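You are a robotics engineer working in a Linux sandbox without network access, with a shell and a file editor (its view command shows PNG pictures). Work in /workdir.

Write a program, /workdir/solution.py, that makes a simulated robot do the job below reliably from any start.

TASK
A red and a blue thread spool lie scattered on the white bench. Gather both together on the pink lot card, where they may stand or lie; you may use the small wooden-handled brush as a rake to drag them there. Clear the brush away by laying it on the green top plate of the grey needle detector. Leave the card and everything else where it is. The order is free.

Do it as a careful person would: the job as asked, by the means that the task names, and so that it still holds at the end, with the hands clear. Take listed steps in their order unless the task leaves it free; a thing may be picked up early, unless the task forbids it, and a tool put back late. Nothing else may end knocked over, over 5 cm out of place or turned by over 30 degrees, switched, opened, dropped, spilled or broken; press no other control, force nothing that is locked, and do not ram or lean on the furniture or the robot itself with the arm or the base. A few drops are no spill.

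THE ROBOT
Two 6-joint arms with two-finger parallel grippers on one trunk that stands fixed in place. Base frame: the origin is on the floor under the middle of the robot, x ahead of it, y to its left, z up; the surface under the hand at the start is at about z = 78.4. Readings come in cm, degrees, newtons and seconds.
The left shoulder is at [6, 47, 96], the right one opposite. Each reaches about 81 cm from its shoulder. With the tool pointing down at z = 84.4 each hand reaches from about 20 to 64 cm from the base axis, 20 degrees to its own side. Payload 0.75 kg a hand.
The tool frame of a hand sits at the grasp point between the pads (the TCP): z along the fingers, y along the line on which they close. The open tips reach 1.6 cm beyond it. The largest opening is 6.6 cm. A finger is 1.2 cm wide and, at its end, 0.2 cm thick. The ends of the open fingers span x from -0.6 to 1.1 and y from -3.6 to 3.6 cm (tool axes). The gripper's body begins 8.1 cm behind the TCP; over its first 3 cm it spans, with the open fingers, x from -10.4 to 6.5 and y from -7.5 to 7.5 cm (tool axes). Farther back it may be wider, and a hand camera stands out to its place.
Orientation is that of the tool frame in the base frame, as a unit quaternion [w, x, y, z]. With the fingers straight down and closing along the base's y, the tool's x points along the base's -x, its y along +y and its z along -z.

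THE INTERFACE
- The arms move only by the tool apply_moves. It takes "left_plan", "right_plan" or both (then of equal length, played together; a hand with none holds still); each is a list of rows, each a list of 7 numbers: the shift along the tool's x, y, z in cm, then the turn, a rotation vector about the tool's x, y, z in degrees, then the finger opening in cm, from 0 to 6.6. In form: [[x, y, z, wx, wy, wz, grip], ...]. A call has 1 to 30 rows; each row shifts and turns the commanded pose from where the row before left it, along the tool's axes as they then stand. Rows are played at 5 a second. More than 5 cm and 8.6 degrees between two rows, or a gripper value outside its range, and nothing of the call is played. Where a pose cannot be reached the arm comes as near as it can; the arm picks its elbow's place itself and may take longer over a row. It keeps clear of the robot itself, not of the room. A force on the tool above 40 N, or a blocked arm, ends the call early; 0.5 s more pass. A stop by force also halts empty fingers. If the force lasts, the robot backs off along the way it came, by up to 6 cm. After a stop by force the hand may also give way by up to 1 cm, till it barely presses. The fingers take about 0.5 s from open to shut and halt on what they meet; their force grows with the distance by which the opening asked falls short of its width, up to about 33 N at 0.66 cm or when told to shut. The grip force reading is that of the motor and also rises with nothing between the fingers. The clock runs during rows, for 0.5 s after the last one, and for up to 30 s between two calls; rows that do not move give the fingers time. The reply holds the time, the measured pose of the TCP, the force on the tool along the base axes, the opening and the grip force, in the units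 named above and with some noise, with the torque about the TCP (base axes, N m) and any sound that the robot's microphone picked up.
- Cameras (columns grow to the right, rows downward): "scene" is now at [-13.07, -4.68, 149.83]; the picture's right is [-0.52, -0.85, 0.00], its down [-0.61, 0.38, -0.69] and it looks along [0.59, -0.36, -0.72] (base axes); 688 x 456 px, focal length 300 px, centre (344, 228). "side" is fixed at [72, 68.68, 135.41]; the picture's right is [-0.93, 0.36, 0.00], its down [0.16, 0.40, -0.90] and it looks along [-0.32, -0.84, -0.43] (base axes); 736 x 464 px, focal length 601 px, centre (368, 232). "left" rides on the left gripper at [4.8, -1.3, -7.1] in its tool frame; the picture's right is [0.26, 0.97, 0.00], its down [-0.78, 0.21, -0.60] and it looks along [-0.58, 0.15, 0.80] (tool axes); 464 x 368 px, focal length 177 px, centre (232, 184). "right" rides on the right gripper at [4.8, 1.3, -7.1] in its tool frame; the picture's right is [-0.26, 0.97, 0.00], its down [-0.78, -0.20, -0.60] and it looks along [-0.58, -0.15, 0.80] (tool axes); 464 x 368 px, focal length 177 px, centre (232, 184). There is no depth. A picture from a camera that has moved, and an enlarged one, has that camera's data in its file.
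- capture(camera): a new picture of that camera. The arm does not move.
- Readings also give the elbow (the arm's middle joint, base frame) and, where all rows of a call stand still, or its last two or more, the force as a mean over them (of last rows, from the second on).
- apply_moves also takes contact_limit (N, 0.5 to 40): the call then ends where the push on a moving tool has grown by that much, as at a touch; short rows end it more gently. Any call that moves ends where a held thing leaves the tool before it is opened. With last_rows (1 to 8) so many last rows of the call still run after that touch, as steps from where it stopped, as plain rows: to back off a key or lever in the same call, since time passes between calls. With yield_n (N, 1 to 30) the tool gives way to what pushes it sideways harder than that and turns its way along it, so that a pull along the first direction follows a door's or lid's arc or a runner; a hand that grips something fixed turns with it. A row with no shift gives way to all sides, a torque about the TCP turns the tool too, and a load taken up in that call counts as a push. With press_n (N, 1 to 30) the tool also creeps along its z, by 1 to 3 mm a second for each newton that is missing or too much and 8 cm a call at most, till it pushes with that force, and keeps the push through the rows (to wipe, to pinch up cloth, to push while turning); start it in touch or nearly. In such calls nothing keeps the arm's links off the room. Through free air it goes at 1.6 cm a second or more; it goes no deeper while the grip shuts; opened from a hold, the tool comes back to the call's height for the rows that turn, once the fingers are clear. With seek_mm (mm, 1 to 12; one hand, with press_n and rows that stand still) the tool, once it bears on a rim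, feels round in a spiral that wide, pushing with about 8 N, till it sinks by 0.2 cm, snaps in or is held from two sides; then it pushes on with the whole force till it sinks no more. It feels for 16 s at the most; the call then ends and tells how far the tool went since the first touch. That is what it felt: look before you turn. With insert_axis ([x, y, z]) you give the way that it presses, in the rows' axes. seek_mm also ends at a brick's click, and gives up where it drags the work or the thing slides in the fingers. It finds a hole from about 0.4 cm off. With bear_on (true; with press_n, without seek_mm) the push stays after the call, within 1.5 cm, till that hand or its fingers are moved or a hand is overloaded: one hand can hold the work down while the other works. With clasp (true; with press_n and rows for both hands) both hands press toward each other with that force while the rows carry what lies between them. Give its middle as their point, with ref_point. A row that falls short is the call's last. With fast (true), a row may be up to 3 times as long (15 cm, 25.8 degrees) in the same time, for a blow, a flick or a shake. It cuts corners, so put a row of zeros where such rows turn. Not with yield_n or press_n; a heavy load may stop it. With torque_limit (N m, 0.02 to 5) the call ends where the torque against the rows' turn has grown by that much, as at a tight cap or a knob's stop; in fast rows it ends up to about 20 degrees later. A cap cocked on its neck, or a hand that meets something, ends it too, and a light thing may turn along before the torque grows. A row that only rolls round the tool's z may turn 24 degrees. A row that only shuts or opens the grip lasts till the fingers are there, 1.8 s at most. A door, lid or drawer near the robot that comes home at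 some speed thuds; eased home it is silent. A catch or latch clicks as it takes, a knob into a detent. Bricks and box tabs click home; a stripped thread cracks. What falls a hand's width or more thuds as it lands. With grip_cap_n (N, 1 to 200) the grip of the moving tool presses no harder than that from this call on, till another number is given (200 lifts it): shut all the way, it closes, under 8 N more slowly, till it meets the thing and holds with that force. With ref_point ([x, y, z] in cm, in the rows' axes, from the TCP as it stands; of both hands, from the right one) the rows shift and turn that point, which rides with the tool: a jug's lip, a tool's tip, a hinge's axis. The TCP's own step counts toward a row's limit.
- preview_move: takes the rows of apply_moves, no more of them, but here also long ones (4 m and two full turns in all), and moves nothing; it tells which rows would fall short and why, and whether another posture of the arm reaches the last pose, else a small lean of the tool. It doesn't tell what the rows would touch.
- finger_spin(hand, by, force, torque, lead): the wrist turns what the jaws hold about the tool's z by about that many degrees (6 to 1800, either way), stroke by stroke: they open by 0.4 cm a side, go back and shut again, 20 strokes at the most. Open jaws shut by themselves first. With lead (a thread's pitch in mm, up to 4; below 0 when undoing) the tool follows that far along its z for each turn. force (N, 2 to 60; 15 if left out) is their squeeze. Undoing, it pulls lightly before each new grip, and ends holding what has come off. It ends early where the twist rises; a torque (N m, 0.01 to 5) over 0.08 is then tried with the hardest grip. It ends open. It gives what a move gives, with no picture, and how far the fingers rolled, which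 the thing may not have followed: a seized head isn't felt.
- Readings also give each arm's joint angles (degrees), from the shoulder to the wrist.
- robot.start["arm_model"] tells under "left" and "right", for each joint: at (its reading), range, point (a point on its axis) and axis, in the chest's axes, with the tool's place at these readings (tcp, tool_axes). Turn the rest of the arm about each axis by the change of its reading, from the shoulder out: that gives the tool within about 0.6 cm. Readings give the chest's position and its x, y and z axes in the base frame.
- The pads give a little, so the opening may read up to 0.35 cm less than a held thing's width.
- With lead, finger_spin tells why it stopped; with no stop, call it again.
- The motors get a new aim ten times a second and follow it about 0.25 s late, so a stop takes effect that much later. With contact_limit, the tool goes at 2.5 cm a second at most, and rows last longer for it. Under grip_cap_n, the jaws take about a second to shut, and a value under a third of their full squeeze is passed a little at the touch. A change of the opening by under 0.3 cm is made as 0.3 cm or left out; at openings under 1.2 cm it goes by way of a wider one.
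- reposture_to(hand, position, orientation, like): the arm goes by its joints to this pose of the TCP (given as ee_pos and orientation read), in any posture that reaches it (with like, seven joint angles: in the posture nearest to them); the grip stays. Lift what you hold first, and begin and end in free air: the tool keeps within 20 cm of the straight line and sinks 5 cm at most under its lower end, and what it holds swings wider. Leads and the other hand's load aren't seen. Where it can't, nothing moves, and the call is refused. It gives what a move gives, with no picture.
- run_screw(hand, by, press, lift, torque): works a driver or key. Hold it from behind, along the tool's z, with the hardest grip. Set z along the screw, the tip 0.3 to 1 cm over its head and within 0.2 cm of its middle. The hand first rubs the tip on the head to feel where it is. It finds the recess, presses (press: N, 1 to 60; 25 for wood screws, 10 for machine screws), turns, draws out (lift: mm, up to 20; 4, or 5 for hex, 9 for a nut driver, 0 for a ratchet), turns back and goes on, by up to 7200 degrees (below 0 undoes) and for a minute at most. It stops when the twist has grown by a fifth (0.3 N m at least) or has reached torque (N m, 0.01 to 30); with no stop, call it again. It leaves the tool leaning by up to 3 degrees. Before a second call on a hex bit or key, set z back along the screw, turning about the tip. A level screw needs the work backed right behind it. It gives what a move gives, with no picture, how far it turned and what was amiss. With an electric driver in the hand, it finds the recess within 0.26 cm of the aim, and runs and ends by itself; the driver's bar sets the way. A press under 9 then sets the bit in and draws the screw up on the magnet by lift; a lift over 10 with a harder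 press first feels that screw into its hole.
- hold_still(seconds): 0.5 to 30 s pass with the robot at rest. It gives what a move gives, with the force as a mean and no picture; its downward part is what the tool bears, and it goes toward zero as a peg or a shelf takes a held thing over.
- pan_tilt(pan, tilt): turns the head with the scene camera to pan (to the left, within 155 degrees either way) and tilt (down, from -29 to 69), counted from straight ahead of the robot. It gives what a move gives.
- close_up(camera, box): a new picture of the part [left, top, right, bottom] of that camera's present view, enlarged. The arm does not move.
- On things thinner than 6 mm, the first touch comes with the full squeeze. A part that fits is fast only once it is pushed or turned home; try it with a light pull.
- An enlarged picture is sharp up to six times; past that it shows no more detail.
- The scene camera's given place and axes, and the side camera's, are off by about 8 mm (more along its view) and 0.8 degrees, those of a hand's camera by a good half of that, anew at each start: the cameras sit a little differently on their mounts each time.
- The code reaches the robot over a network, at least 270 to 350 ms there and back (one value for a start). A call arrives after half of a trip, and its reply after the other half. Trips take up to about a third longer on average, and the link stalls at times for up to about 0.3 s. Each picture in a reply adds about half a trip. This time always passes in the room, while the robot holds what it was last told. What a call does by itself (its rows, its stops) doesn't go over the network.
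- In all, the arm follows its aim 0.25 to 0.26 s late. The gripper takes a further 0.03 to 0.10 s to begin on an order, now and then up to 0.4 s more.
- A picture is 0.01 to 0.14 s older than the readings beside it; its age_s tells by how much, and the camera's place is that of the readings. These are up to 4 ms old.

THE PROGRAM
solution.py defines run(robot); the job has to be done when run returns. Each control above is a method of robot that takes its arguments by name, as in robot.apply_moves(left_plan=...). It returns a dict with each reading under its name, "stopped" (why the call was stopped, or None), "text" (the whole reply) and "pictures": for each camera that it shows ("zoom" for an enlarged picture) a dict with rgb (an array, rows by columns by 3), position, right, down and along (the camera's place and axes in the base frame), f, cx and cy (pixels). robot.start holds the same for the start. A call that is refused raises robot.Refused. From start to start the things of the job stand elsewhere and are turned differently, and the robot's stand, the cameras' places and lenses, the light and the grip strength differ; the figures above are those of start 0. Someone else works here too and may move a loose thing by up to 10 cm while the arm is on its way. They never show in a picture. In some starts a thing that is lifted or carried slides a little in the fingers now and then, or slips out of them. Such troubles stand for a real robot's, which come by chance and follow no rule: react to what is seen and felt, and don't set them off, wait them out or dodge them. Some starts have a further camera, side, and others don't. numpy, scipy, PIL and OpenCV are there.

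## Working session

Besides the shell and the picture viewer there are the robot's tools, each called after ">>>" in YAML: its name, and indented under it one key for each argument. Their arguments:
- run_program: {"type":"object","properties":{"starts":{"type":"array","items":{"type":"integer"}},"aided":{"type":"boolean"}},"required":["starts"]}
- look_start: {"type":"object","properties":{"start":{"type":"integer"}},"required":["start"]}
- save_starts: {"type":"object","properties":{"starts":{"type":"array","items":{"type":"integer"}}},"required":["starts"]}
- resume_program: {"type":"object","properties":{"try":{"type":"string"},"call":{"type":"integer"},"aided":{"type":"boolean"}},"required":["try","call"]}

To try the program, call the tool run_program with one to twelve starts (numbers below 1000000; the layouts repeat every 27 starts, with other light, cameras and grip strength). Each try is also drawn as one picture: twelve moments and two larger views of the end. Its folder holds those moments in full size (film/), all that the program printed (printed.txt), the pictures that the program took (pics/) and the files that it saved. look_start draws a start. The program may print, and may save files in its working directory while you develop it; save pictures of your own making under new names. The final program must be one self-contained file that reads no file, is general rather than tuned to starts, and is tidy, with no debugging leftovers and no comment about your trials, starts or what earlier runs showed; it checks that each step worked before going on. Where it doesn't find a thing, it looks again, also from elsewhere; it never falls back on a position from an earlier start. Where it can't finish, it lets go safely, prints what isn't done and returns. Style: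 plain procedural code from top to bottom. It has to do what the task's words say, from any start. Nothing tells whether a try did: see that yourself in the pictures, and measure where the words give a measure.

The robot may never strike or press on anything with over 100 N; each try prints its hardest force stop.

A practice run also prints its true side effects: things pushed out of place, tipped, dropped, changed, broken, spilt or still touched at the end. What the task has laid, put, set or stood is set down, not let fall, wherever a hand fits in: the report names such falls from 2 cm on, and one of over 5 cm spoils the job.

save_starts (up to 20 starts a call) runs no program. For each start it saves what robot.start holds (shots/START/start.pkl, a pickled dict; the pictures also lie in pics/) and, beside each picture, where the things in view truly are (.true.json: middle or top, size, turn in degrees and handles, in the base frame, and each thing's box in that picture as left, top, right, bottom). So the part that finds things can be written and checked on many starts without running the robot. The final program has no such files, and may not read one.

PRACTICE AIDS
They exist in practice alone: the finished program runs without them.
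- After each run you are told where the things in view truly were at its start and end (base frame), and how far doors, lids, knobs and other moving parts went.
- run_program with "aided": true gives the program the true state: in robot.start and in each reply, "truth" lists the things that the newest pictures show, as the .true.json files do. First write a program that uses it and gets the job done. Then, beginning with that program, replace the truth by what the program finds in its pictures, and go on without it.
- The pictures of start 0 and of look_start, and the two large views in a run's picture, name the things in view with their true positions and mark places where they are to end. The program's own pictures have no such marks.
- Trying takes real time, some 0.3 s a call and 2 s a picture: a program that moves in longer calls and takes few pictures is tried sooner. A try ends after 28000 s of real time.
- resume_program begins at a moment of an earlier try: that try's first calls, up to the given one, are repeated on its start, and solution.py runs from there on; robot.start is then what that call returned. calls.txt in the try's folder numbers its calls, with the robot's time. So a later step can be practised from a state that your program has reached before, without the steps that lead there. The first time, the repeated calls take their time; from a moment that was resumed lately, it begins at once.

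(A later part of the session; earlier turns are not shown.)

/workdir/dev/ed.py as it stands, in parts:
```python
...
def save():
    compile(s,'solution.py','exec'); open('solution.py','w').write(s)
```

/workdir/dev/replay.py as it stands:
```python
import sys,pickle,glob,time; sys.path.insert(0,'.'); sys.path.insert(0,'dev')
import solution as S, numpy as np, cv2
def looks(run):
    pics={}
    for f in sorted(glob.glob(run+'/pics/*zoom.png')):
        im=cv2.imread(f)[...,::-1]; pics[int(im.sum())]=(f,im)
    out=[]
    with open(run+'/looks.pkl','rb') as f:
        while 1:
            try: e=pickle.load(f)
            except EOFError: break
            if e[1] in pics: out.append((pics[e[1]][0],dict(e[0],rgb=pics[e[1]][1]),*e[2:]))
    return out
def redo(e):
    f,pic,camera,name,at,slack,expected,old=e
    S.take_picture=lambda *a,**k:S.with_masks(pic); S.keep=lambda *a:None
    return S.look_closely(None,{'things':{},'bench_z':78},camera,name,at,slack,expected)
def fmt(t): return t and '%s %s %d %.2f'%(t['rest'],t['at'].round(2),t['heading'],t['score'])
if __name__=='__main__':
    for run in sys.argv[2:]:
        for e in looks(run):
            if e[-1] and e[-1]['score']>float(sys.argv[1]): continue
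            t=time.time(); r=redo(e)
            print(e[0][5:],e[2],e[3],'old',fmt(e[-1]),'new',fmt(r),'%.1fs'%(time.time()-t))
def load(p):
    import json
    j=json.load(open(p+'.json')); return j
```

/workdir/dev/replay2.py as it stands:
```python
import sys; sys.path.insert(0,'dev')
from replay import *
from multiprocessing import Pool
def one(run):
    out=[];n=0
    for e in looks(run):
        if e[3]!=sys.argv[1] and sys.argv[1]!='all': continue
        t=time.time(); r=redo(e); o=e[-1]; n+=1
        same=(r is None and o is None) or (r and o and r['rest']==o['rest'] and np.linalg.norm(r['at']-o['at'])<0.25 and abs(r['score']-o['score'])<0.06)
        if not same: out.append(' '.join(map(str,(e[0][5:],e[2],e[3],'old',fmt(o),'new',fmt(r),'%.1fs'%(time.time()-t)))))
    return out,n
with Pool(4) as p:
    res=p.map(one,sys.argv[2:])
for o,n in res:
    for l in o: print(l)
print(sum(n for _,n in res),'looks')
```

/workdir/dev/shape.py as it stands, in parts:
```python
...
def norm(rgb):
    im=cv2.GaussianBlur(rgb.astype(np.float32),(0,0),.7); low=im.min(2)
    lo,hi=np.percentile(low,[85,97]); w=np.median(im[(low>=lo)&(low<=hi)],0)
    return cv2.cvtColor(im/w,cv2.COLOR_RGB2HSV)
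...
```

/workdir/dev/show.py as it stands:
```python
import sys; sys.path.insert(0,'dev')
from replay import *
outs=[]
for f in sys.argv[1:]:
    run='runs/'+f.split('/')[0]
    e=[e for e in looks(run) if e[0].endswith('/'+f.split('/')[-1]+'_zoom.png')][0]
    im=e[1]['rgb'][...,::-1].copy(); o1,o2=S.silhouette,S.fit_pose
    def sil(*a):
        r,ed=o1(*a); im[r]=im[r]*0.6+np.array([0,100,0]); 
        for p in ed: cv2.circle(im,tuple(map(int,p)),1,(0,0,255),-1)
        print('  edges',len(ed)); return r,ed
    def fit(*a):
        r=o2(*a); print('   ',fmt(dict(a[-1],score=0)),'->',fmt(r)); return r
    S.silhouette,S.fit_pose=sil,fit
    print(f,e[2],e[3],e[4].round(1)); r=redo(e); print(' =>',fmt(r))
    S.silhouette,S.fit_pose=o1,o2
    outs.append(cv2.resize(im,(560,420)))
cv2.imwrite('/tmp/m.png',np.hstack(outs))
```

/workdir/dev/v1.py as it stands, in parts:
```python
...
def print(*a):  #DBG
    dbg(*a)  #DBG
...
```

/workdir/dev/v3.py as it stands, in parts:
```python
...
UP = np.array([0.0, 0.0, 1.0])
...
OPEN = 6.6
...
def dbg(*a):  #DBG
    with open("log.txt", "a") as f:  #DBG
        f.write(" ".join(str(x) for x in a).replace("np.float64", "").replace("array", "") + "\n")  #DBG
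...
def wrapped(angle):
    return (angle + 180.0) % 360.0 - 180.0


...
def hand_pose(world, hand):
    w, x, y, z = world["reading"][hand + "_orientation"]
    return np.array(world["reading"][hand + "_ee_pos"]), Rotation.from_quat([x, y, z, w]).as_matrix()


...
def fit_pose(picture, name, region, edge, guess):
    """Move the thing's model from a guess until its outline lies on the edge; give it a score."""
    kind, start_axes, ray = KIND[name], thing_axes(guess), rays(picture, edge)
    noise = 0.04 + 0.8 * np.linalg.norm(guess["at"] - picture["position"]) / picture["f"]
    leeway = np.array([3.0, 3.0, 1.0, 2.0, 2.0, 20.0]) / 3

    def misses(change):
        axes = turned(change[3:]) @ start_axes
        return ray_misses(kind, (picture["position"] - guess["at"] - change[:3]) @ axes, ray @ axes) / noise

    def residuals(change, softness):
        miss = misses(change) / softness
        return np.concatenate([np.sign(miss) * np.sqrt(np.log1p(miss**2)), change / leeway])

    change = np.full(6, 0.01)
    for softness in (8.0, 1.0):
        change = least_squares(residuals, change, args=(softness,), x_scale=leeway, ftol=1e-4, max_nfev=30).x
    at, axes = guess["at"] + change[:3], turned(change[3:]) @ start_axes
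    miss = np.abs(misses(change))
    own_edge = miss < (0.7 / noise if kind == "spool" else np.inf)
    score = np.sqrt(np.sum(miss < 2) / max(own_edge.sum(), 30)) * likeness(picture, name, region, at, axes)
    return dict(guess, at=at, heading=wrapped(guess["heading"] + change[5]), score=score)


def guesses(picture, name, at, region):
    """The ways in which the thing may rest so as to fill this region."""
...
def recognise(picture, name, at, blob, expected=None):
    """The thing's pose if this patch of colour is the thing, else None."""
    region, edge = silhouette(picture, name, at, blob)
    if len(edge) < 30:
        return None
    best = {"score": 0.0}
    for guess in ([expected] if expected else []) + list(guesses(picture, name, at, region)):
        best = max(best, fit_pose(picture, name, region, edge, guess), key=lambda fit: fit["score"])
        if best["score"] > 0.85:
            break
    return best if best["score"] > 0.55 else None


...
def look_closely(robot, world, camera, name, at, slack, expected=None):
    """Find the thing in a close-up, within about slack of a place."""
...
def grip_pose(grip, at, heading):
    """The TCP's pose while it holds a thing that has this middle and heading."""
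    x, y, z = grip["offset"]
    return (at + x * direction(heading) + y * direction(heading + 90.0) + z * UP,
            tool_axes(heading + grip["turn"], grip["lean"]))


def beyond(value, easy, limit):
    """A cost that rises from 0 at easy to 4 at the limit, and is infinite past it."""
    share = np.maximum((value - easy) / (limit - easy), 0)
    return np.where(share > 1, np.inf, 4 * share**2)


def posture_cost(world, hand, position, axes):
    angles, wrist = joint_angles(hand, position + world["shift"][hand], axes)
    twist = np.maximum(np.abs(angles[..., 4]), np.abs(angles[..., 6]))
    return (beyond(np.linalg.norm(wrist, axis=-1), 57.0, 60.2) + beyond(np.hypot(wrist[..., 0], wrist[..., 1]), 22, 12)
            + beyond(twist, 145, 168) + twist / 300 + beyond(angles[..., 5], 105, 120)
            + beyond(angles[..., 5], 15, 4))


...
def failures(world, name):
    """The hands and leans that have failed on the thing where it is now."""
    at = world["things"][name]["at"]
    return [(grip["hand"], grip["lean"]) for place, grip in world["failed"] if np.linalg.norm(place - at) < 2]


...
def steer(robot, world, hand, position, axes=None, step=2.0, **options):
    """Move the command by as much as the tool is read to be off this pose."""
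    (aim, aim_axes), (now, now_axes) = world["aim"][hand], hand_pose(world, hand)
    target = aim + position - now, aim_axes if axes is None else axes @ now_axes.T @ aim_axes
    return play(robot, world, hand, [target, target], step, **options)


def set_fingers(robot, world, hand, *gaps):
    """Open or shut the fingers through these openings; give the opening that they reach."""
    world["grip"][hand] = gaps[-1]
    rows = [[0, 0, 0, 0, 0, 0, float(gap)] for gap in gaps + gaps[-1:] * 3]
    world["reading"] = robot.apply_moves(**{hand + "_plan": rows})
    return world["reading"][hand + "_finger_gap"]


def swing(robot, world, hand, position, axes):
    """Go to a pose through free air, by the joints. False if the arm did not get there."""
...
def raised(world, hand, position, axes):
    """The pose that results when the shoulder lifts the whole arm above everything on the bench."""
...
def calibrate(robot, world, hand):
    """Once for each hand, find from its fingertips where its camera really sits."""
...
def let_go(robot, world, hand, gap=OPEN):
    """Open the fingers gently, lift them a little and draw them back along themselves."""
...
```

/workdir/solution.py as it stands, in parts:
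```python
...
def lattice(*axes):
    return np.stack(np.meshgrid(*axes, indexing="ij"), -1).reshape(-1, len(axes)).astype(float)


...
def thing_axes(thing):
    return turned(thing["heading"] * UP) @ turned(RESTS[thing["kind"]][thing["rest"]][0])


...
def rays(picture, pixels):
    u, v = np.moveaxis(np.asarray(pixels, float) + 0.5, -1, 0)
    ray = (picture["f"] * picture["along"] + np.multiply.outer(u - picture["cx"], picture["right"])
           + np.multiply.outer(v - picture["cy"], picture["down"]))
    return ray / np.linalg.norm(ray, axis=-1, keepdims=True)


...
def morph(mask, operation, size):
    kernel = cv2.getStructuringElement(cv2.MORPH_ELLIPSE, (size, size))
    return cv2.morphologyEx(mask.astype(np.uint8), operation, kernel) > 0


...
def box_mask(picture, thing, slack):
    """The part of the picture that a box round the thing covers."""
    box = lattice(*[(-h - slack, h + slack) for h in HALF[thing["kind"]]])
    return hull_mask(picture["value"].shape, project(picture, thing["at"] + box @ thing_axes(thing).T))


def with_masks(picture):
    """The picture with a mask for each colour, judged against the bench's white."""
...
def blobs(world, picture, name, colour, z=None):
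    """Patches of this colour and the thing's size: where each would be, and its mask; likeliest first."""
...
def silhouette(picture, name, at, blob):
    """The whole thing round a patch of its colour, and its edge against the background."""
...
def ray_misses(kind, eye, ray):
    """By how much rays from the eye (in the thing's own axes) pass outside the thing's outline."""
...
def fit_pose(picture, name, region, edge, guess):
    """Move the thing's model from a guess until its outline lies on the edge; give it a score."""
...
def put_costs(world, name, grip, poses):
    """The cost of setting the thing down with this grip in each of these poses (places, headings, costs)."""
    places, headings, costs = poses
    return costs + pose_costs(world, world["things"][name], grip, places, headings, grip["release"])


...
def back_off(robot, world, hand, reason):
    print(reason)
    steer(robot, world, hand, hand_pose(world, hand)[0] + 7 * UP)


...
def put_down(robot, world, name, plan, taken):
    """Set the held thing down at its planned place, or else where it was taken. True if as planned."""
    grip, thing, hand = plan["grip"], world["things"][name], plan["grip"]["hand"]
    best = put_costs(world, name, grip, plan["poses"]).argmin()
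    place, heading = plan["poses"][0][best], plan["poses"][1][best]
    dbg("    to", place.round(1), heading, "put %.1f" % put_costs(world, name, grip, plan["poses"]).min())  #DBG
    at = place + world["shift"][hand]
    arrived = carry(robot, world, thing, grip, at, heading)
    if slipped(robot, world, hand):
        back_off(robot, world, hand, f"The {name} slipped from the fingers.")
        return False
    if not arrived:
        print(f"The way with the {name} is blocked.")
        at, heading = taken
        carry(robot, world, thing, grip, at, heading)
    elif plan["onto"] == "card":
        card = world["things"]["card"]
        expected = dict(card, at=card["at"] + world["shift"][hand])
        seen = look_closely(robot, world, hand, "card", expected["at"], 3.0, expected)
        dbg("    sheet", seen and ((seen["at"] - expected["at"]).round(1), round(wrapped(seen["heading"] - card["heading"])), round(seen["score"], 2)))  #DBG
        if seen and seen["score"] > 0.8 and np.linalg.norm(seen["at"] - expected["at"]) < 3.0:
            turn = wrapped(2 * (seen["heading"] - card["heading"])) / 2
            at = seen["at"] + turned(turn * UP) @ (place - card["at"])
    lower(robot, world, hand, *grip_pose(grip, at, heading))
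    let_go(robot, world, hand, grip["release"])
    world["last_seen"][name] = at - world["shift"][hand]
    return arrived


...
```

```bash
cd /workdir && cp solution.py dev/v4.py; python dev/rs.py 014 | cut -c1-230
```

```text
014_start3 
  brush>bench l l20 t0 c0.1+6.8 g2.96 car2.3  low 0.1 [0.11 0.1 0.1 ] 7.8 2.96 
  brush>plate l l45 t180 c0.4+2.6 g3.12 car2.8  low -0.7 [ 0.13 0.04 -0.61] 8.5 3.12 
  red>card l l10 t0 c0.0+0.0 g2.01 car2.1  low -0.6 [ 0.08 -0.11 -0.28] 11.0 2.01 
  blue>card l l0 t0 c0.0+0.3 g2.05 car2.  low -0.6 [-0.01 -0.09 -0.38] 12.2 2.05 DONE
014_start9 
  brush>plate l l45 t180 c2.7+5.3 !look None tcp [43.65 28.8  83.9 ] !The brush is not where it was seen. 
  brush>plate l l45 t180 c1.1+4.1 g3.09 car2.9  low -0.0 [ 0.29 -0.17 0.57] 10.4 3.09 
  red>card l l0 t0 c0.0+0.0 g2.07 car1.7  low -0.7 [ 0.69 -0.06 -0.35] 13.3 2.08 
  blue>card l l20 t0 c0.0+0.3 g1.98 car1.9  low -0.7 [ 0.57 -0.05 -0.44] 13.8 1.96 DONE
014_start15 
  brush>plate r l40 t180 c1.1+3.8 !The brush needs another grip. 
  brush>plate r l45 t180 c0.9+5.1 !look None tcp [ 34.31 -31.88  84.01] !The brush is not where it was seen. 
  brush>plate r l50 t180 c0.5+3.6 g3.11 car2.8  low 0.4 [-0.05 0.09 -0.09] 7.1 3.11 
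  red>card l l20 t0 c0.0+0.0 g2.06 car3.  low -0.4 [-0.02 0.01 -0.35] 8.7 2.06 
  blue>card l l30 t0 c0.0+1.8 g2.11 car3. sheet[-0.5,0.2,0.4],2,0.99  low -0.0 [-0.17 -0.06 -0.34] 6.9 2.11 ?seen blue spool upright [46.1 -4.9 80.5] 166 score 0.74 z 80.3 DONE
014_start19 
  brush>bench r l20 t0 c0.2+7.5 g2.98 car1.9  low -0.4 [ 0.09 -0.04 -0.2 ] 12.8 2.93 
  brush>plate r l45 t180 c0.5+2.6 g3.07 car2.9  low 0.1 [0.21 0.11 0.61] 10.7 3.07 
  red>card r l20 t0 c0.0+0.0 g2.02 car0.7  low -0.4 [ 0.41 0.32 -0.24] 8.3 2.02 
  blue>card l l40 t0 c0.4+1.0 g2.11 car2.9  low -0.4 [ 0.02 -0.04 -0.36] 8.7 2.11 DONE
014_start21 
  brush>plate r l45 t180 c0.5+2.8 g3.08 car3.  low 0.4 [0.14 0.18 0.01] 6.0 3.09 
  red>card r l20 t0 c0.0+0.0 g2.04 car0.8  low -0.4 [ 0.44 0.33 -0.12] 8.9 1.97 
  blue>card l l20 t0 c0.1+0.1 g1.98 car2.7  low -0.4 [ 0.32 -0.49 -0.34] 9.0 1.98 DONE
014_start22 
  brush>plate r l20 t180 c0.0+4.0 g3.08 car2.6  low 0.4 [ 0.22 -0.13 0.16] 13.1 3.08 
  red>card r l40 t0 c0.0+0.3 g2.12 car0.9  low -0.4 [-0.1 0.06 -0.2 ] 11.2 2.12 
  blue>card r l20 t0 c0.3+0.2 g2.0 car2.6  low -0.6 [ 0.08 -0.02 -0.3 ] 9.9 2.0 DONE
014_start23 
  brush>plate r l45 t180 c2.9+3.7 !The way to the brush is not clear. !stop: short ['right hand out of reach, approached as far as the arm ca !The right arm could not move: it found no way there; nothing moved 
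  brush>plate r l50 t180 c3.6+3.7 !The brush is not where it was seen. 
  brush>bench r l10 t0 c0.2+9.6 g2.92 car1.8  low -0.3 [ 0.13 -0.04 -0.02] 11.5 2.89 
  brush>plate r l45 t180 c0.6+3.1 g3.08 car3.1  low 0.9 [0.28 0.16 1.51] 11.1 3.1 
  red>card l l20 t0 c0.0+0.0 g2.0 car2.7  low -0.8 [ 0.23 -0.18 -0.43] 10.1 1.97 
  blue>card l l20 t0 c0.0+0.0 g2.02 car2.9  low -0.0 [ 0.06 -0.21 -0.12] 8.1 2.02 DONE
014_start24 
  brush>plate r l45 t180 c0.8+2.1 !look None tcp [ 40.8  -35.61  85.13] !The brush is not where it was seen. 
  brush>plate r l45 t180 c0.8+2.5 g3.08 car2.9  low -0.0 [ 0.12 0.15 -0.01] 7.4 3.08 
  red>card l l20 t0 c0.2+0.0 g1.99 car2.7  low -0.8 [ 0.11 -0.06 -0.66] 8.3 1.88 
  blue>card l l20 t0 c0.0+0.6 g2.04 car2.4  low -0.4 [ 0.08 -0.3 -0.38] 9.4 2.04 DONE
014_start25 
  brush>plate r l40 t180 c0.9+2.2 g3.07 car2.8  low 0.4 [0.19 0.17 0.41] 7.9 3.07 
  red>card l l20 t0 c0.0+0.0 g2.11 car2.5  low -0.4 [ 0.21 0.02 -0.21] 7.7 2.11 
  blue>card l l10 t0 c0.0+0.1 g1.98 car2.7  low -0.8 [ 0.15 -0.1 -0.57] 8.6 1.98 DONE
014_start26 
  brush>plate r l45 t180 c0.7+2.6 g3.07 car2.8  low 0.8 [0.27 0.23 1.42] 11.6 3.07 
  red>card r l20 t0 c0.0+0.0 g2.06 car0.9  low -0.9 [ 0.06 0.18 -0.45] 12.1 2.04 
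  blue>card l l20 t0 c0.0+0.1 g2.07 car2.6  low -0.4 [ 0.08 -0.49 -0.24] 9.3 2.06 DONE
```

```bash
cd /workdir && grep -v "seen \(plate\|card\|red\|blue\)" runs/014_start23/log.txt | cut -c1-250 | sed -n 3,52p; grep -A14 "gap 3.07" runs/014_start26/log.txt | cut -c1-120 | head -12
```

```text
  seen brush upright [ 29.7 -30.7  79.7] 75 score 1.00 z 79.6
Moving the brush onto the plate with the right hand.
    {'hand': 'right', 'lean': 45, 'turn': 180, 'width': 3.2, 'offset': [2.6, 0.0, 0.8], 'way_out': [-0.0, -0.0, -1.0], 'release': 5.8, 'cost': 0.5, 'skew': 0.0} cost 2.9+3.7 t 4.7
    look ('upright', ([ 30.31, -27.71,  82.26]), -101, (0.65)) tcp [ 32.36 -21.32  87.85]
The way to the brush is not clear.
    stop: short ['right hand out of reach, approached as far as the arm can: row 9 (row 9: joint 5 at its end (1 is at the shoulder); short by 0.5 cm and 0.0 degrees)'] [ 55.  44.   0.  52. -17. 125. 156.]
The right arm could not move: it found no way there; nothing moved
  seen brush upright [ 29.7 -30.7  79.7] 75 score 1.00 z 79.6
Moving the brush onto the plate with the right hand.
    {'hand': 'right', 'lean': 50, 'turn': 180, 'width': 3.2, 'offset': [2.6, 0.0, 0.8], 'way_out': [-0.0, -0.0, -1.0], 'release': 5.8, 'cost': 1.9, 'skew': 8.0} cost 3.6+3.7 t 31.0
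    look ('on its back', ([ 29.29, -25.68,  84.42]), -106, (0.72)) tcp [ 31.71 -17.37  89.67]
The brush is not where it was seen.
  seen brush upright [ 29.7 -30.7  79.7] 75 score 1.00 z 79.6
Moving the brush onto the bench with the right hand.
    {'hand': 'right', 'lean': 10, 'turn': 0, 'width': 3.2, 'offset': [2.2, 0.0, 0.8], 'way_out': [0.1, 0.0, -1.0], 'release': 5.8, 'cost': 0.5, 'skew': 0.0} cost 0.2+9.6 t 51.8
    look ('upright', ([ 28.43, -29.83,  79.98]), 72, (0.98)) tcp [ 30.36 -28.52  92.87]
    look ('upright', ([ 28.46, -29.8 ,  79.59]), 73, (1.0)) tcp [ 28.47 -29.73  87.46]
    look ('upright', ([ 28.4 , -29.79,  79.49]), 73, (1.0)) tcp [ 28.6  -29.01  84.58]
    off [0.08 0.05 0.03]
    gap 2.92 shift [-1.29  0.91 -0.23] [ 36.   9.   0. 137.  13.  27. -48.]
    to [ 38.  -32.   79.7] -40.0 put 9.6
    path z [2. 2. 2. 2. 2. 2. 2. 2.]
    carried [-0.4 -0.   1.8] 2.92 [ 30.  12.   0. 121. -13.  44.  78.]
     low 2.6 [0.17 0.06 2.39] 5.8 2.92
     low 2.0 [0.11 0.06 1.91] 6.0 2.92
     low 1.6 [ 0.07 -0.02  1.5 ] 6.1 2.92
     low 1.3 [ 0.09 -0.04  1.26] 5.8 2.92
     low 1.1 [ 0.08 -0.11  1.03] 7.0 2.92
     low 0.8 [ 0.05 -0.14  0.75] 6.2 2.89
     low 0.5 [ 0.09 -0.1   0.52] 6.7 2.89
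     low 0.3 [ 0.11 -0.09  0.26] 6.3 2.89
     low 0.0 [ 0.11 -0.02  0.06] 9.2 2.89
     low -0.3 [ 0.13 -0.04 -0.02] 11.5 2.89
  seen brush upright [ 38.2 -31.4  79.7] -40 score 0.99 z 79.3
Moving the brush onto the plate with the right hand.
    {'hand': 'right', 'lean': 45, 'turn': 180, 'width': 3.2, 'offset': [2.6, 0.0, 0.8], 'way_out': [-0.0, -0.0, -1.0], 'release': 5.8, 'cost': 0.5, 'skew': 0.0} cost 0.6+3.1 t 105.1
    look ('upright', ([ 36.26, -31.  ,  78.63]), -42, (0.99)) tcp [ 44.4  -36.75  87.34]
    look ('upright', ([ 36.17, -30.96,  78.85]), -42, (0.99)) tcp [ 41.61 -36.1   83.31]
    look ('upright', ([ 36.21, -31.04,  78.96]), -42, (0.98)) tcp [ 40.22 -34.94  82.68]
    off [-0.13 -0.06 -0.15]
    gap 3.08 shift [-1.94  0.38 -0.76] [   6.   36.    0.  102.   33.   76. -151.]
    to [ 77.  -28.4  87.8] -140.0 put 2.9
    path z [ 2.  2.  2.  2.  3.  6.  6.  6.  6.  6.  9. 10. 10. 10. 10. 10. 10. 10.]
    carried [-0.5 -0.2  3.1] 3.1 [  8.  50.   0.  46.  30.  49. -45.]
     low 3.9 [0.19 0.05 3.08] 4.8 3.1
     low 2.1 [0.01 0.05 1.57] 5.4 3.1
     low 1.7 [0.01 0.05 1.56] 6.4 3.1
     low 1.3 [0.2  0.12 1.54] 9.0 3.1
     low 0.9 [0.28 0.16 1.51] 11.1 3.1
  seen brush upright [ 77.2 -28.   87.8] -138 score 1.00 z 87.9
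    gap 3.07 shift [-0.72 -0.2  -2.03] [  -1.   30.    0.  121.   41.   64. -153.]
    to [ 75.5 -31.9  87.9] -140.0 put 2.0
    path z [ 2.  2.  2.  2.  3.  3.  5.  6.  6.  6.  6.  7. 10. 11. 11. 11. 11. 11. 11. 10.]
    carried [-0.5 -0.1  2.8] 3.07 [  4.  49.   0.  51.  34.  48. -52.]
     low 3.6 [0.22 0.03 2.98] 5.3 3.07
     low 2.0 [0.04 0.21 1.51] 7.6 3.07
     low 1.6 [0.06 0.21 1.5 ] 7.8 3.07
     low 1.2 [0.15 0.23 1.46] 8.9 3.07
     low 0.8 [0.27 0.23 1.42] 11.6 3.07
  seen plate upright [ 76.  -21.9  86.5] 88 score 1.00 z 86.9
  seen brush upright [ 75.7 -32.5  87.9] -139 score 1.00 z 88.1
  seen card upright [29.5 -4.5 78.4] 95 score 1.00 z 78.9
```

```bash
cd /workdir && python dev/replay.py 0.86 runs/014_* | cut -c1-200; f=$(python dev/replay.py 0.75 runs/014_start23 | grep "right brush" | sed 's#/pics##; s#_zoom.*##' | tr '\n' ' '); python dev/show.py $f | cut -c1-170 | awk '/^ +(upright|on )/{n++; if(n>4) next} !/^ +(upright|on )/{n=0} {print}'
```

```text
014_start15/pics/040_zoom.png right brush old None new None 0.0s
014_start15/pics/169_zoom.png scene blue spool old None new None 0.0s
014_start15/pics/170_zoom.png scene blue spool old upright [46.25 -4.88 80.3 ] 165 0.74 new upright [46.25 -4.88 80.3 ] 165 0.74 0.3s
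014_start23/pics/019_zoom.png right brush old upright [ 30.31 -27.71  82.26] -101 0.65 new upright [ 30.31 -27.71  82.26] -101 0.65 2.3s
014_start23/pics/038_zoom.png right brush old on its back [ 29.29 -25.68  84.42] -105 0.72 new on its back [ 29.29 -25.68  84.42] -105 0.72 2.1s
014_start24/pics/022_zoom.png right brush old None new None 0.0s
014_start25/pics/138_zoom.png scene blue spool old upright [37.42 -1.71 80.48] 163 0.86 new upright [37.42 -1.71 80.48] 163 0.86 0.1s
014_start9/pics/022_zoom.png left brush old None new None 0.0s
014_start23/019 right brush [ 29.7 -30.7  79.7]
  edges 160
    upright [ 29.69 -30.7   79.72] 74 0.00 -> upright [ 29.82 -29.96  80.08] 86 0.46
    upright [ 28.27 -31.49  79.72] 93 0.00 -> upright [ 29.81 -30.01  80.06] 86 0.47
    upright [ 28.27 -31.49  79.72] 273 0.00 -> upright [ 30.32 -27.68  82.27] -101 0.65
    upright [ 28.14 -29.43  79.72] 93 0.00 -> upright [ 29.86 -29.89  80.15] 86 0.45
 => upright [ 30.31 -27.71  82.26] -101 0.65
014_start23/038 right brush [ 30.3 -27.7  82.3]
  edges 160
    upright [ 30.31 -27.71  82.26] 74 0.00 -> upright [ 30.22 -26.49  82.42] 79 0.35
    upright [ 29.11 -23.15  82.26] 70 0.00 -> upright [ 29.6  -23.31  82.05] 75 0.22
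    upright [ 29.11 -23.15  82.26] 250 0.00 -> upright [ 29.31 -25.59  82.9 ] -106 0.60
    upright [ 28.39 -25.2   82.26] 70 0.00 -> upright [ 28.04 -25.79  82.44] 67 0.40
 => on its back [ 29.29 -25.68  84.42] -105 0.72
```

View /tmp/m.png

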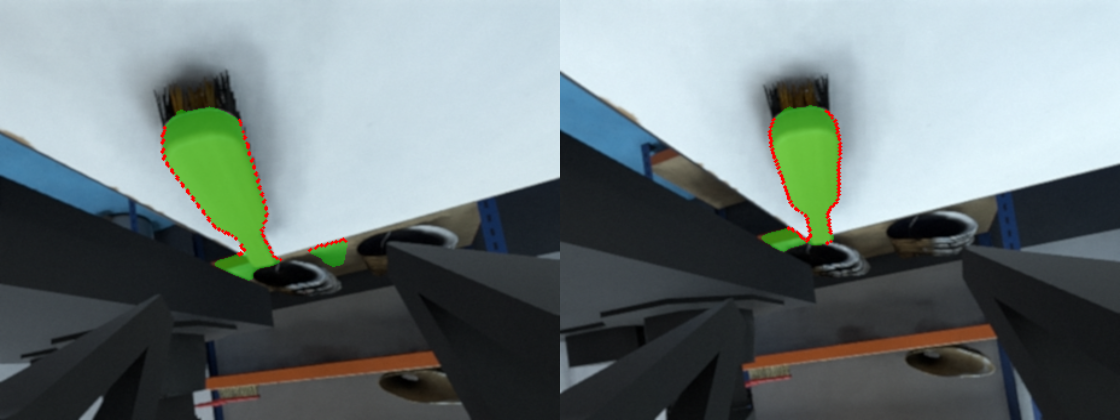

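```bash
cd /workdir && python - <<'E'
import sys; sys.path.insert(0,'dev'); from ed import *
rep('''        miss = misses(change) / softness
        return np.concatenate([np.sign(miss) * np.sqrt(np.log1p(miss**2)), change / leeway])
''','''        miss = misses(change) / softness
        return np.concatenate([miss / np.sqrt(1 + miss**2 / 2), change / leeway])
''')
rep("for softness in (8.0, 1.0):","for softness in (9.0, 3.0, 1.0):")
save()
E
OMP_NUM_THREADS=1 timeout 570 python dev/replay2.py all $(ls runs/01*/looks.pkl | xargs -n1 dirname) | grep -v "013_start20.*on its back" | cut -c1-200
```

```text
012_start10/pics/015_zoom.png scene card old None new upright [32.28 33.96 78.17] -99 0.78 2.3s
012_start10/pics/021_zoom.png scene card old None new upright [32.25 34.01 78.17] -99 0.79 2.3s
012_start10/pics/034_zoom.png left brush old upright [46.44 19.48 82.62] -98 0.73 new upright [46.6  16.28 79.43] 81 0.88 0.4s
012_start10/pics/041_zoom.png scene card old None new upright [32.26 33.99 78.17] -99 0.79 2.6s
012_start10/pics/046_zoom.png scene card old None new upright [32.26 33.99 78.17] -99 0.79 2.2s
012_start10/pics/048_zoom.png scene card old None new upright [32.3  33.94 78.17] -99 0.78 2.2s
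012_start10/pics/054_zoom.png scene card old None new upright [32.26 34.02 78.17] -99 0.79 2.3s
012_start10/pics/099_zoom.png scene card old None new upright [32.26 33.99 78.17] -99 0.78 2.9s
012_start10/pics/104_zoom.png scene card old None new upright [32.26 33.99 78.17] -99 0.78 2.2s
012_start10/pics/106_zoom.png scene card old None new upright [32.3  34.04 78.17] -99 0.78 2.1s
012_start10/pics/112_zoom.png scene card old None new upright [32.26 34.02 78.17] -99 0.79 2.2s
012_start10/pics/161_zoom.png scene card old None new upright [32.28 34.02 78.17] -99 0.78 1.7s
012_start10/pics/162_zoom.png scene card old None new upright [32.26 33.99 78.17] -99 0.78 2.2s
012_start10/pics/167_zoom.png scene card old None new upright [32.29 33.98 78.17] -99 0.78 2.3s
012_start10/pics/168_zoom.png scene card old None new upright [32.26 33.99 78.17] -99 0.78 2.3s
012_start10/pics/170_zoom.png scene card old None new upright [32.22 33.92 78.17] -99 0.77 2.7s
012_start10/pics/171_zoom.png scene card old None new upright [32.33 33.99 78.17] -99 0.77 1.8s
012_start10/pics/173_zoom.png scene card old None new upright [32.27 34.02 78.17] -99 0.78 2.1s
012_start10/pics/174_zoom.png scene card old None new upright [32.26 33.81 78.17] -99 0.76 2.4s
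012_start10/pics/179_zoom.png scene card old None new upright [32.31 34.06 78.17] -99 0.77 2.2s
012_start10/pics/225_zoom.png scene card old None new upright [32.25 33.97 78.17] -99 0.77 2.4s
012_start10/pics/226_zoom.png scene card old None new upright [32.25 34.   78.17] -99 0.77 1.5s
012_start10/pics/231_zoom.png scene card old None new upright [32.22 33.97 78.17] -99 0.76 2.2s
012_start10/pics/232_zoom.png scene card old None new upright [32.25 34.   78.17] -99 0.76 1.5s
012_start10/pics/234_zoom.png scene card old None new upright [32.23 33.94 78.17] -99 0.77 2.8s
012_start10/pics/236_zoom.png scene card old None new upright [32.28 34.01 78.17] -99 0.77 2.5s
012_start10/pics/241_zoom.png scene card old None new upright [32.22 33.96 78.17] -99 0.77 2.6s
012_start10/pics/286_zoom.png scene card old upright [32.16 33.93 78.06] 78 0.89 new upright [32.27 33.93 78.17] -99 0.66 2.6s
012_start11/pics/142_zoom.png scene blue spool old upright [39.87 -0.34 80.2 ] 8 0.84 new upright [40.16 -0.33 79.89] 8 0.86 0.2s
012_start14/pics/137_zoom.png left card old upright [ 33.21 -13.27  77.2 ] 64 1.00 new upright [ 33.41 -12.9   77.32] 64 0.97 0.0s
012_start8/pics/087_zoom.png scene card old None new upright [40.18  0.37 78.2 ] 66 0.87 1.6s
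012_start8/pics/092_zoom.png scene card old None new upright [40.18  0.37 78.2 ] 66 0.87 2.3s
012_start8/pics/105_zoom.png side card old None new upright [41.81 -0.38 78.2 ] 66 0.85 2.3s
012_start8/pics/119_zoom.png scene card old None new upright [40.18  0.37 78.2 ] 66 0.87 2.7s
012_start8/pics/163_zoom.png scene card old None new upright [40.2   0.26 78.2 ] 66 0.83 2.2s
012_start8/pics/168_zoom.png scene card old None new upright [40.2   0.26 78.2 ] 66 0.83 2.4s
012_start8/pics/180_zoom.png side card old None new upright [41.82 -0.36 78.2 ] 66 0.75 1.2s
012_start8/pics/186_zoom.png side card old None new upright [41.87 -0.31 78.2 ] 66 0.76 1.7s
012_start8/pics/191_zoom.png side card old None new upright [41.79 -0.43 78.2 ] 66 0.76 2.2s
012_start8/pics/196_zoom.png scene card old None new upright [40.2   0.26 78.2 ] 66 0.83 2.1s
012_start8/pics/213_zoom.png scene card old None new upright [40.2   0.34 78.2 ] 66 0.83 2.2s
012_start8/pics/218_zoom.png scene card old None new upright [40.2   0.34 78.2 ] 66 0.83 2.5s
012_start8/pics/230_zoom.png side card old None new upright [41.83 -0.41 78.2 ] 66 0.75 2.2s
012_start8/pics/244_zoom.png scene card old None new upright [40.2   0.34 78.2 ] 66 0.83 2.2s
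012_start8/pics/285_zoom.png scene card old None new upright [40.12  0.23 78.2 ] 66 0.79 2.3s
012_start8/pics/290_zoom.png scene card old None new upright [40.12  0.23 78.2 ] 66 0.79 2.4s
012_start8/pics/316_zoom.png scene card old None new upright [40.12  0.23 78.2 ] 66 0.79 2.3s
013_start15/pics/235_zoom.png scene blue spool old upright [46.7  -4.33 80.41] 2 0.69 new upright [46.87 -4.33 80.22] 2 0.69 0.6s
013_start17/pics/046_zoom.png left brush old on its right [52.71 35.47 80.79] -117 0.90 new on its right [52.78 35.67 80.63] -117 0.92 0.2s
013_start18/pics/007_zoom.png scene plate old upright [76.72 24.67 84.17] 98 1.00 new upright [74.34 24.7  85.85] 99 0.92 0.1s
013_start19/pics/142_zoom.png scene red spool old upright [ 45.74 -13.02  80.98] 159 0.89 new upright [ 45.97 -13.07  80.75] 159 0.90 0.2s
014_start19/pics/185_zoom.png scene red spool old upright [ 46.37 -12.66  80.94] 164 0.89 new upright [ 46.58 -12.71  80.75] 164 0.91 0.1s
014_start21/pics/006_zoom.png scene plate old upright [ 75.63 -17.48  84.49] 93 0.99 new upright [ 73.76 -16.27  85.85] 92 0.91 0.1s
014_start23/pics/019_zoom.png right brush old upright [ 30.31 -27.71  82.26] -101 0.65 new upright [ 30.   -27.35  82.28] -105 0.67 7.4s
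014_start9/pics/128_zoom.png scene blue spool old upright [49.05 71.44 80.51] 45 0.94 new upright [48.9  71.28 80.68] 45 0.94 0.2s
1199 looks
```

```bash
cd /workdir && cp dev/v4.py solution.py && cat > /tmp/t.py <<'E'
import sys; sys.path.insert(0,'dev')
from replay import *
outs=[]
for run,n in (('runs/014_start23','019'),('runs/012_start10','034')):
    e=[e for e in looks(run) if e[0].endswith(n+'_zoom.png')][0]
    f,pic,camera,name,at,slack,exp,old=e
    p=S.with_masks(pic); p['masks']['wood']&=S.box_mask(p,exp,slack/2)
    b=S.blobs({'things':{},'bench_z':78},p,name,'wood',at[2])
    region,edge=S.silhouette(p,name,*b[0])
    rng=np.random.default_rng(0); res=[]
    for i in range(14):
        g=dict(exp,at=exp['at']+rng.normal(0,(1.5,1.5,.8))*(i>0),heading=exp['heading']+rng.normal(0,5)*(i>0))
        res.append(S.fit_pose(p,name,region,edge,g)); print(fmt(dict(g,score=0)),'->',fmt(res[-1]))
    im=pic['rgb'][...,::-1].copy()
    for r,c in ((res[0],(0,0,255)),(max(res,key=lambda r:r['score']),(0,255,0))):
        px=S.lattice(np.arange(im.shape[1]),np.arange(im.shape[0])).astype(int); A=S.thing_axes(r)
        m=(S.ray_misses('brush',(p['position']-r['at'])@A,S.rays(p,px)@A)<0).reshape(im.shape[1],-1).T
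        im[S.morph(m,cv2.MORPH_GRADIENT,2)]=c
    outs.append(cv2.resize(im,None,fx=1.4,fy=1.4))
cv2.imwrite('/tmp/m.png',np.hstack(outs))
E
python /tmp/t.py
```

```text
upright [ 29.69 -30.7   79.72] 74 0.00 -> upright [ 29.82 -29.96  80.08] 86 0.46
upright [ 28.89 -30.15  80.77] 79 0.00 -> upright [ 30.05 -29.62  80.47] 87 0.45
upright [ 28.64 -32.6   79.22] 74 0.00 -> upright [ 29.66 -30.2   79.77] 86 0.50
upright [ 26.21 -31.03  78.73] 71 0.00 -> upright [ 28.07 -30.43  78.61] 74 0.92
upright [ 28.88 -31.17  80.05] 79 0.00 -> upright [ 29.92 -29.86  80.27] 86 0.45
upright [ 29.5  -28.65  79.19] 76 0.00 -> upright [ 28.09 -30.38  78.63] 74 0.92
upright [ 31.05 -30.56  79.13] 70 0.00 -> upright [ 29.69 -30.13  79.81] 86 0.48
upright [ 29.01 -30.37  78.91] 73 0.00 -> upright [ 28.08 -30.4   78.62] 74 0.92
upright [ 29.45 -29.89  79.89] 76 0.00 -> upright [ 29.86 -29.9   80.14] 86 0.45
upright [ 28.71 -30.89  80.35] 82 0.00 -> upright [ 29.94 -29.8   80.29] 86 0.45
upright [ 27.8  -28.43  80.8 ] 78 0.00 -> upright [ 28.11 -30.34  78.7 ] 73 0.91
upright [ 30.09 -31.17  80.89] 84 0.00 -> upright [ 30.38 -29.43  80.81] 88 0.39
upright [ 32.4  -28.72  80.01] 68 0.00 -> upright [ 29.96 -29.76  80.31] 86 0.44
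upright [ 29.69 -29.71  78.69] 76 0.00 -> upright [ 29.58 -30.27  79.6 ] 86 0.49
upright [45.41 16.66 79.57] 79 0.00 -> upright [45.51 17.31 80.64] 71 0.43
upright [44.61 17.2  80.62] 84 0.00 -> upright [45.41 17.87 81.23] 70 0.42
upright [44.36 14.76 79.07] 79 0.00 -> upright [45.52 16.83 80.14] 71 0.48
upright [41.93 16.33 78.58] 75 0.00 -> upright [45.5  16.63 79.77] 71 0.49
upright [44.6  16.18 79.9 ] 84 0.00 -> upright [45.45 17.5  80.89] 70 0.43
upright [45.22 18.71 79.04] 81 0.00 -> upright [46.6  16.3  79.44] 81 0.88
upright [46.77 16.8  78.98] 74 0.00 -> upright [46.6  16.28 79.44] 81 0.88
upright [44.73 16.99 78.77] 78 0.00 -> upright [45.51 16.75 79.96] 71 0.49
upright [45.18 17.47 79.75] 81 0.00 -> upright [45.47 17.57 80.94] 70 0.41
upright [44.43 16.46 80.2 ] 86 0.00 -> upright [45.44 17.65 81.04] 70 0.42
upright [43.53 18.93 80.65] 83 0.00 -> upright [45.41 17.97 81.29] 70 0.40
upright [45.81 16.19 80.74] 89 0.00 -> upright [46.6  16.33 79.48] 81 0.88
upright [48.12 18.63 79.86] 73 0.00 -> upright [46.6  16.32 79.46] 81 0.88
upright [45.41 17.64 78.54] 81 0.00 -> upright [46.6  16.28 79.43] 81 0.88
```

View /tmp/m.png

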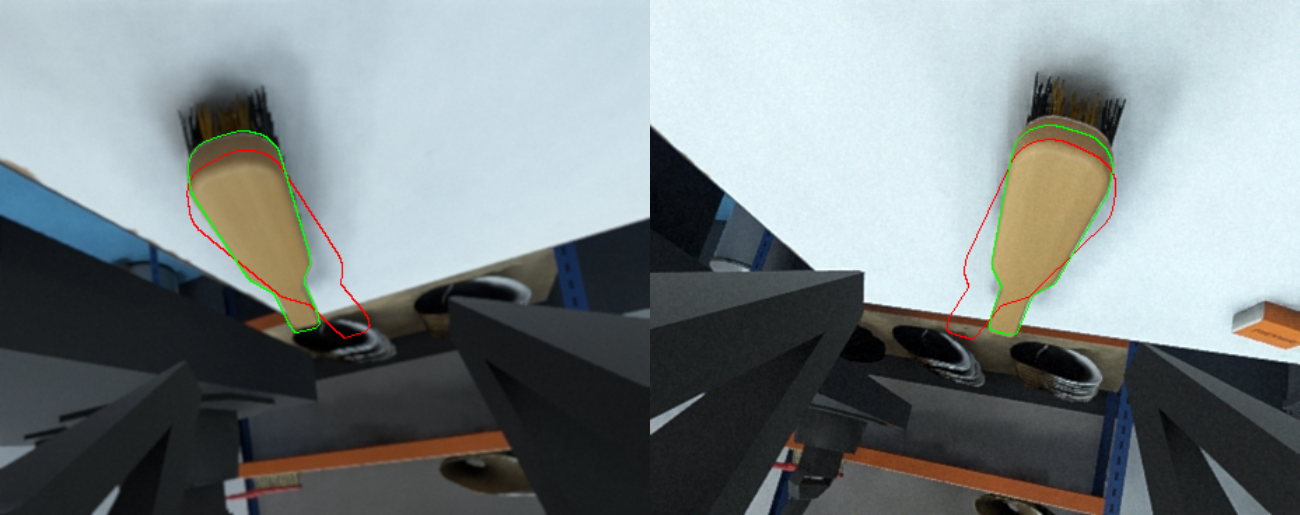

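```bash
cd /workdir && python - <<'E'
import sys; sys.path.insert(0,'dev'); from ed import *
rep('''    best = {"score": 0.0}
    for guess in ([expected] if expected else []) + list(guesses(picture, name, at, region)):
''','''    nudges = [np.zeros(3), *lattice((-1.2, 1.2), (-1.2, 1.2), (-0.7, 0.7))] if expected else []
    starts = [dict(expected, at=expected["at"] + nudge) for nudge in nudges]
    best = {"score": 0.0}
    for guess in starts + list(guesses(picture, name, at, region)):
''')
fn('pick_up','''
def follow(robot, world, hand, name, last, slack):
    """The thing as the hand camera sees it now, or None if it does not lie about as it was last seen."""
    calibrate(robot, world, hand)
    seen = look_closely(robot, world, hand, name, last["at"], slack, last)
    dbg("    look", seen and (seen["rest"], seen["at"].round(2), round(seen["heading"]), round(seen["score"], 2)), "tcp", hand_pose(world, hand)[0])  #DBG
    if not seen or seen["rest"] != last["rest"]:
        return None
    moved, turn = seen["at"] - last["at"], wrapped(seen["heading"] - last["heading"])
    if seen["kind"] == "spool":
        turn = 0.0 if seen["rest"] == "upright" else wrapped(2 * turn) / 2
    if max(np.linalg.norm(moved[:2]), abs(moved[2])) > 3.5 + len(failures(world, name)) or abs(turn) > 15:
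        return None
    return dict(seen, heading=last["heading"] + turn)


def pick_up(robot, world, name, plan):
    """Close in on the thing by the hand camera and grip it. Gives its middle and heading, or None."""
    grip, thing, hand = plan["grip"], world["things"][name], plan["grip"]["hand"]
    seen = dict(thing, at=thing["at"] + world["shift"][hand])
    position, axes = grip_pose(grip, seen["at"], seen["heading"] + grip["skew"])
    hover = position + 10 * axes @ grip["way_out"]
    if not (swing(robot, world, hand, *raised(world, hand, hover, axes))
            and swing(robot, world, hand, hover + 3 * UP, axes)):
        return None
    world["grip"][hand] = OPEN
    steer(robot, world, hand, hover, axes)
    set_fingers(robot, world, hand, OPEN)
    for look, stand_off in enumerate((7.0, 4.5, 0.0) if name == "brush" else (6.5, 4.0, 2.0, 0.0)):
        seen = follow(robot, world, hand, name, seen, 1.5 if look else 4.0)
        if not seen:
            back_off(robot, world, hand, f"The {name} is not where it was seen.")
            return None
        world["shift"][hand] = np.clip(seen["at"] - thing["at"], -3, 3)
        if put_costs(world, name, grip, plan["poses"]).min() > plan["put"] + 2.5 + look:
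            back_off(robot, world, hand, f"The {name} needs another grip.")
            return None
        position, axes = grip_pose(grip, seen["at"], seen["heading"] + grip["skew"])
        if not steer(robot, world, hand, position + stand_off * axes @ grip["way_out"], axes, 0.7):
            back_off(robot, world, hand, f"The way to the {name} is not clear.")
            return None
    for _ in range(3):
        if np.linalg.norm(hand_pose(world, hand)[0] - position) > 0.25:
            steer(robot, world, hand, position)
    dbg("    off", ((hand_pose(world, hand)[0] - position) @ axes).round(2))  #DBG
    gap = set_fingers(robot, world, hand, grip["width"] + 1.6, grip["width"] + 0.8, grip["width"], 0.0)
    dbg("    gap", world["reading"][hand + "_finger_gap"], "shift", world["shift"][hand].round(2), np.round(world["reading"][hand + "_joint angles"]))  #DBG
    if not -1.1 < gap - grip["width"] < 0.7:
        print(f"The fingers missed the {name}.")
        let_go(robot, world, hand)
        return None
    return seen["at"] + hand_pose(world, hand)[0] - position, seen["heading"] + grip["skew"]
''')
rep('''    best = put_costs(world, name, grip, plan["poses"]).argmin()
''','''    best = put_costs(world, name, grip, plan["poses"]).argmin()
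    if plan["onto"] == "plate":
        world["shift"][hand][2] /= 2  # The arm's own share of the error in height changes with its reach.
''')
rep('''beyond(angles[..., 5], 105, 120)''','''beyond(angles[..., 5], 98, 116)''')
save()
E
python dev/replay.py 0.8 runs/014_start23 runs/012_start10 | grep -v "scene card"| cut -c1-200;  python dev/plan.py | grep "bench\|NONE\|start9\|start11\|start13"; cat start0/*.json 2>/dev/null | head -5; python - <<'E'
import pickle
d=pickle.load(open('/workdir/shots/0/start.pkl','rb'))
m=d['arm_model']['right']
print({k:(v if k!='joints' else [j['range'] for j in v]) for k,v in m.items()} if isinstance(m,dict) else m)
E
```

```text
014_start23/pics/019_zoom.png right brush old upright [ 30.31 -27.71  82.26] -101 0.65 new upright [ 28.08 -30.41  78.62] 74 0.92 0.2s
014_start23/pics/038_zoom.png right brush old on its back [ 29.29 -25.68  84.42] -105 0.72 new upright [ 28.24 -30.26  78.63] 73 0.92 0.2s
012_start10/pics/034_zoom.png left brush old upright [46.44 19.48 82.62] -98 0.73 new upright [46.6  16.27 79.43] 81 0.88 0.5s
012_start10/pics/247_zoom.png side card old upright [34.82 32.12 78.12] 78 0.75 new upright [34.97 32.21 78.17] -102 0.79 1.1s
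start4 [53. 23.] 51 : l l0 t180 w3.2 c8.6>bench [54. 24.] h170 (0s) | l l45 t180 w3.2 c4.8>plate [79. 47.] h-180 (0s) | m1.9
start6 [ 38. -49.] -16 : r l10 t0 w3.2 c8.5>bench [ 46. -44.] h-70 (0s) | r l45 t180 w3.2 c4.5>plate [ 78. -44.] h-160 (0s) | m2.2
start9 [38. 26.] 10 : l l20 t0 w3.2 c10.1>bench [38. 24.] h-120 (0s) | l l50 t180 w3.2 c6.1>plate [81. 45.] h-180 (0s) | m2.0
start11 [ 43. -36.] -33 : r l20 t180 w3.2 c8.6>bench [ 46. -28.] h-180 (1s) | r l45 t180 w3.2 c4.6>plate [ 78. -32.] h-160 (0s) | m2.3
start13 [32. 22.] 156 : l l20 t180 w3.2 c7.2>bench [38. 20.] h170 (0s) | l l45 t180 w3.2 c3.6>plate [76. 45.] h150 (0s) | m2.9
start14 [ 38. -30.] 44 : r l20 t0 w3.2 c8.0>bench [ 38. -32.] h110 (1s) | r l45 t180 w3.2 c4.1>plate [ 78. -38.] h-160 (0s) | m2.3
start19 [ 37. -23.] 11 : r l20 t0 w3.2 c8.0>bench [ 38. -28.] h-40 (0s) | r l45 t180 w3.2 c4.0>plate [ 77. -34.] h-160 (0s) | m2.4
{'at': [23.17, -6.6, 0.0, 97.18, 0.01, 89.94, 23.17], 'range': [[-175.0, 175.0], [-104.0, 70.0], [0.0, 0.0], [2.0, 178.0], [-175.0, 175.0], [-105.0, 126.0], [-175.0, 175.0]], 'point': [[6.0, -47.0, -4.8], [6.0, -47.0, 0.0], [6.0, -47.0, 0.0], [8.27, -46.03, 30.49], [26.65, -38.16, 30.28], [35.85, -34.23, 30.18], [35.76, -34.26, 19.71]], 'axis': [[0.0, 0.0, 1.0], [-0.3934, 0.9194, 0.0], [0.0, 0.0, 0.0], [-0.3934, 0.9194, 0.0], [0.9193, 0.3934, -0.0101], [-0.3934, 0.9194, 0.0002], [-0.0084, -0.0033, -1.0]], 'slides': [False, False, False, False, False, False, False], 'tcp': [35.69, -34.29, 10.21], 'tool_axes': [[-1.0, 0.0009, 0.0076], [0.0009, 1.0, -0.0033], [-0.0076, -0.0033, -1.0]]}
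```

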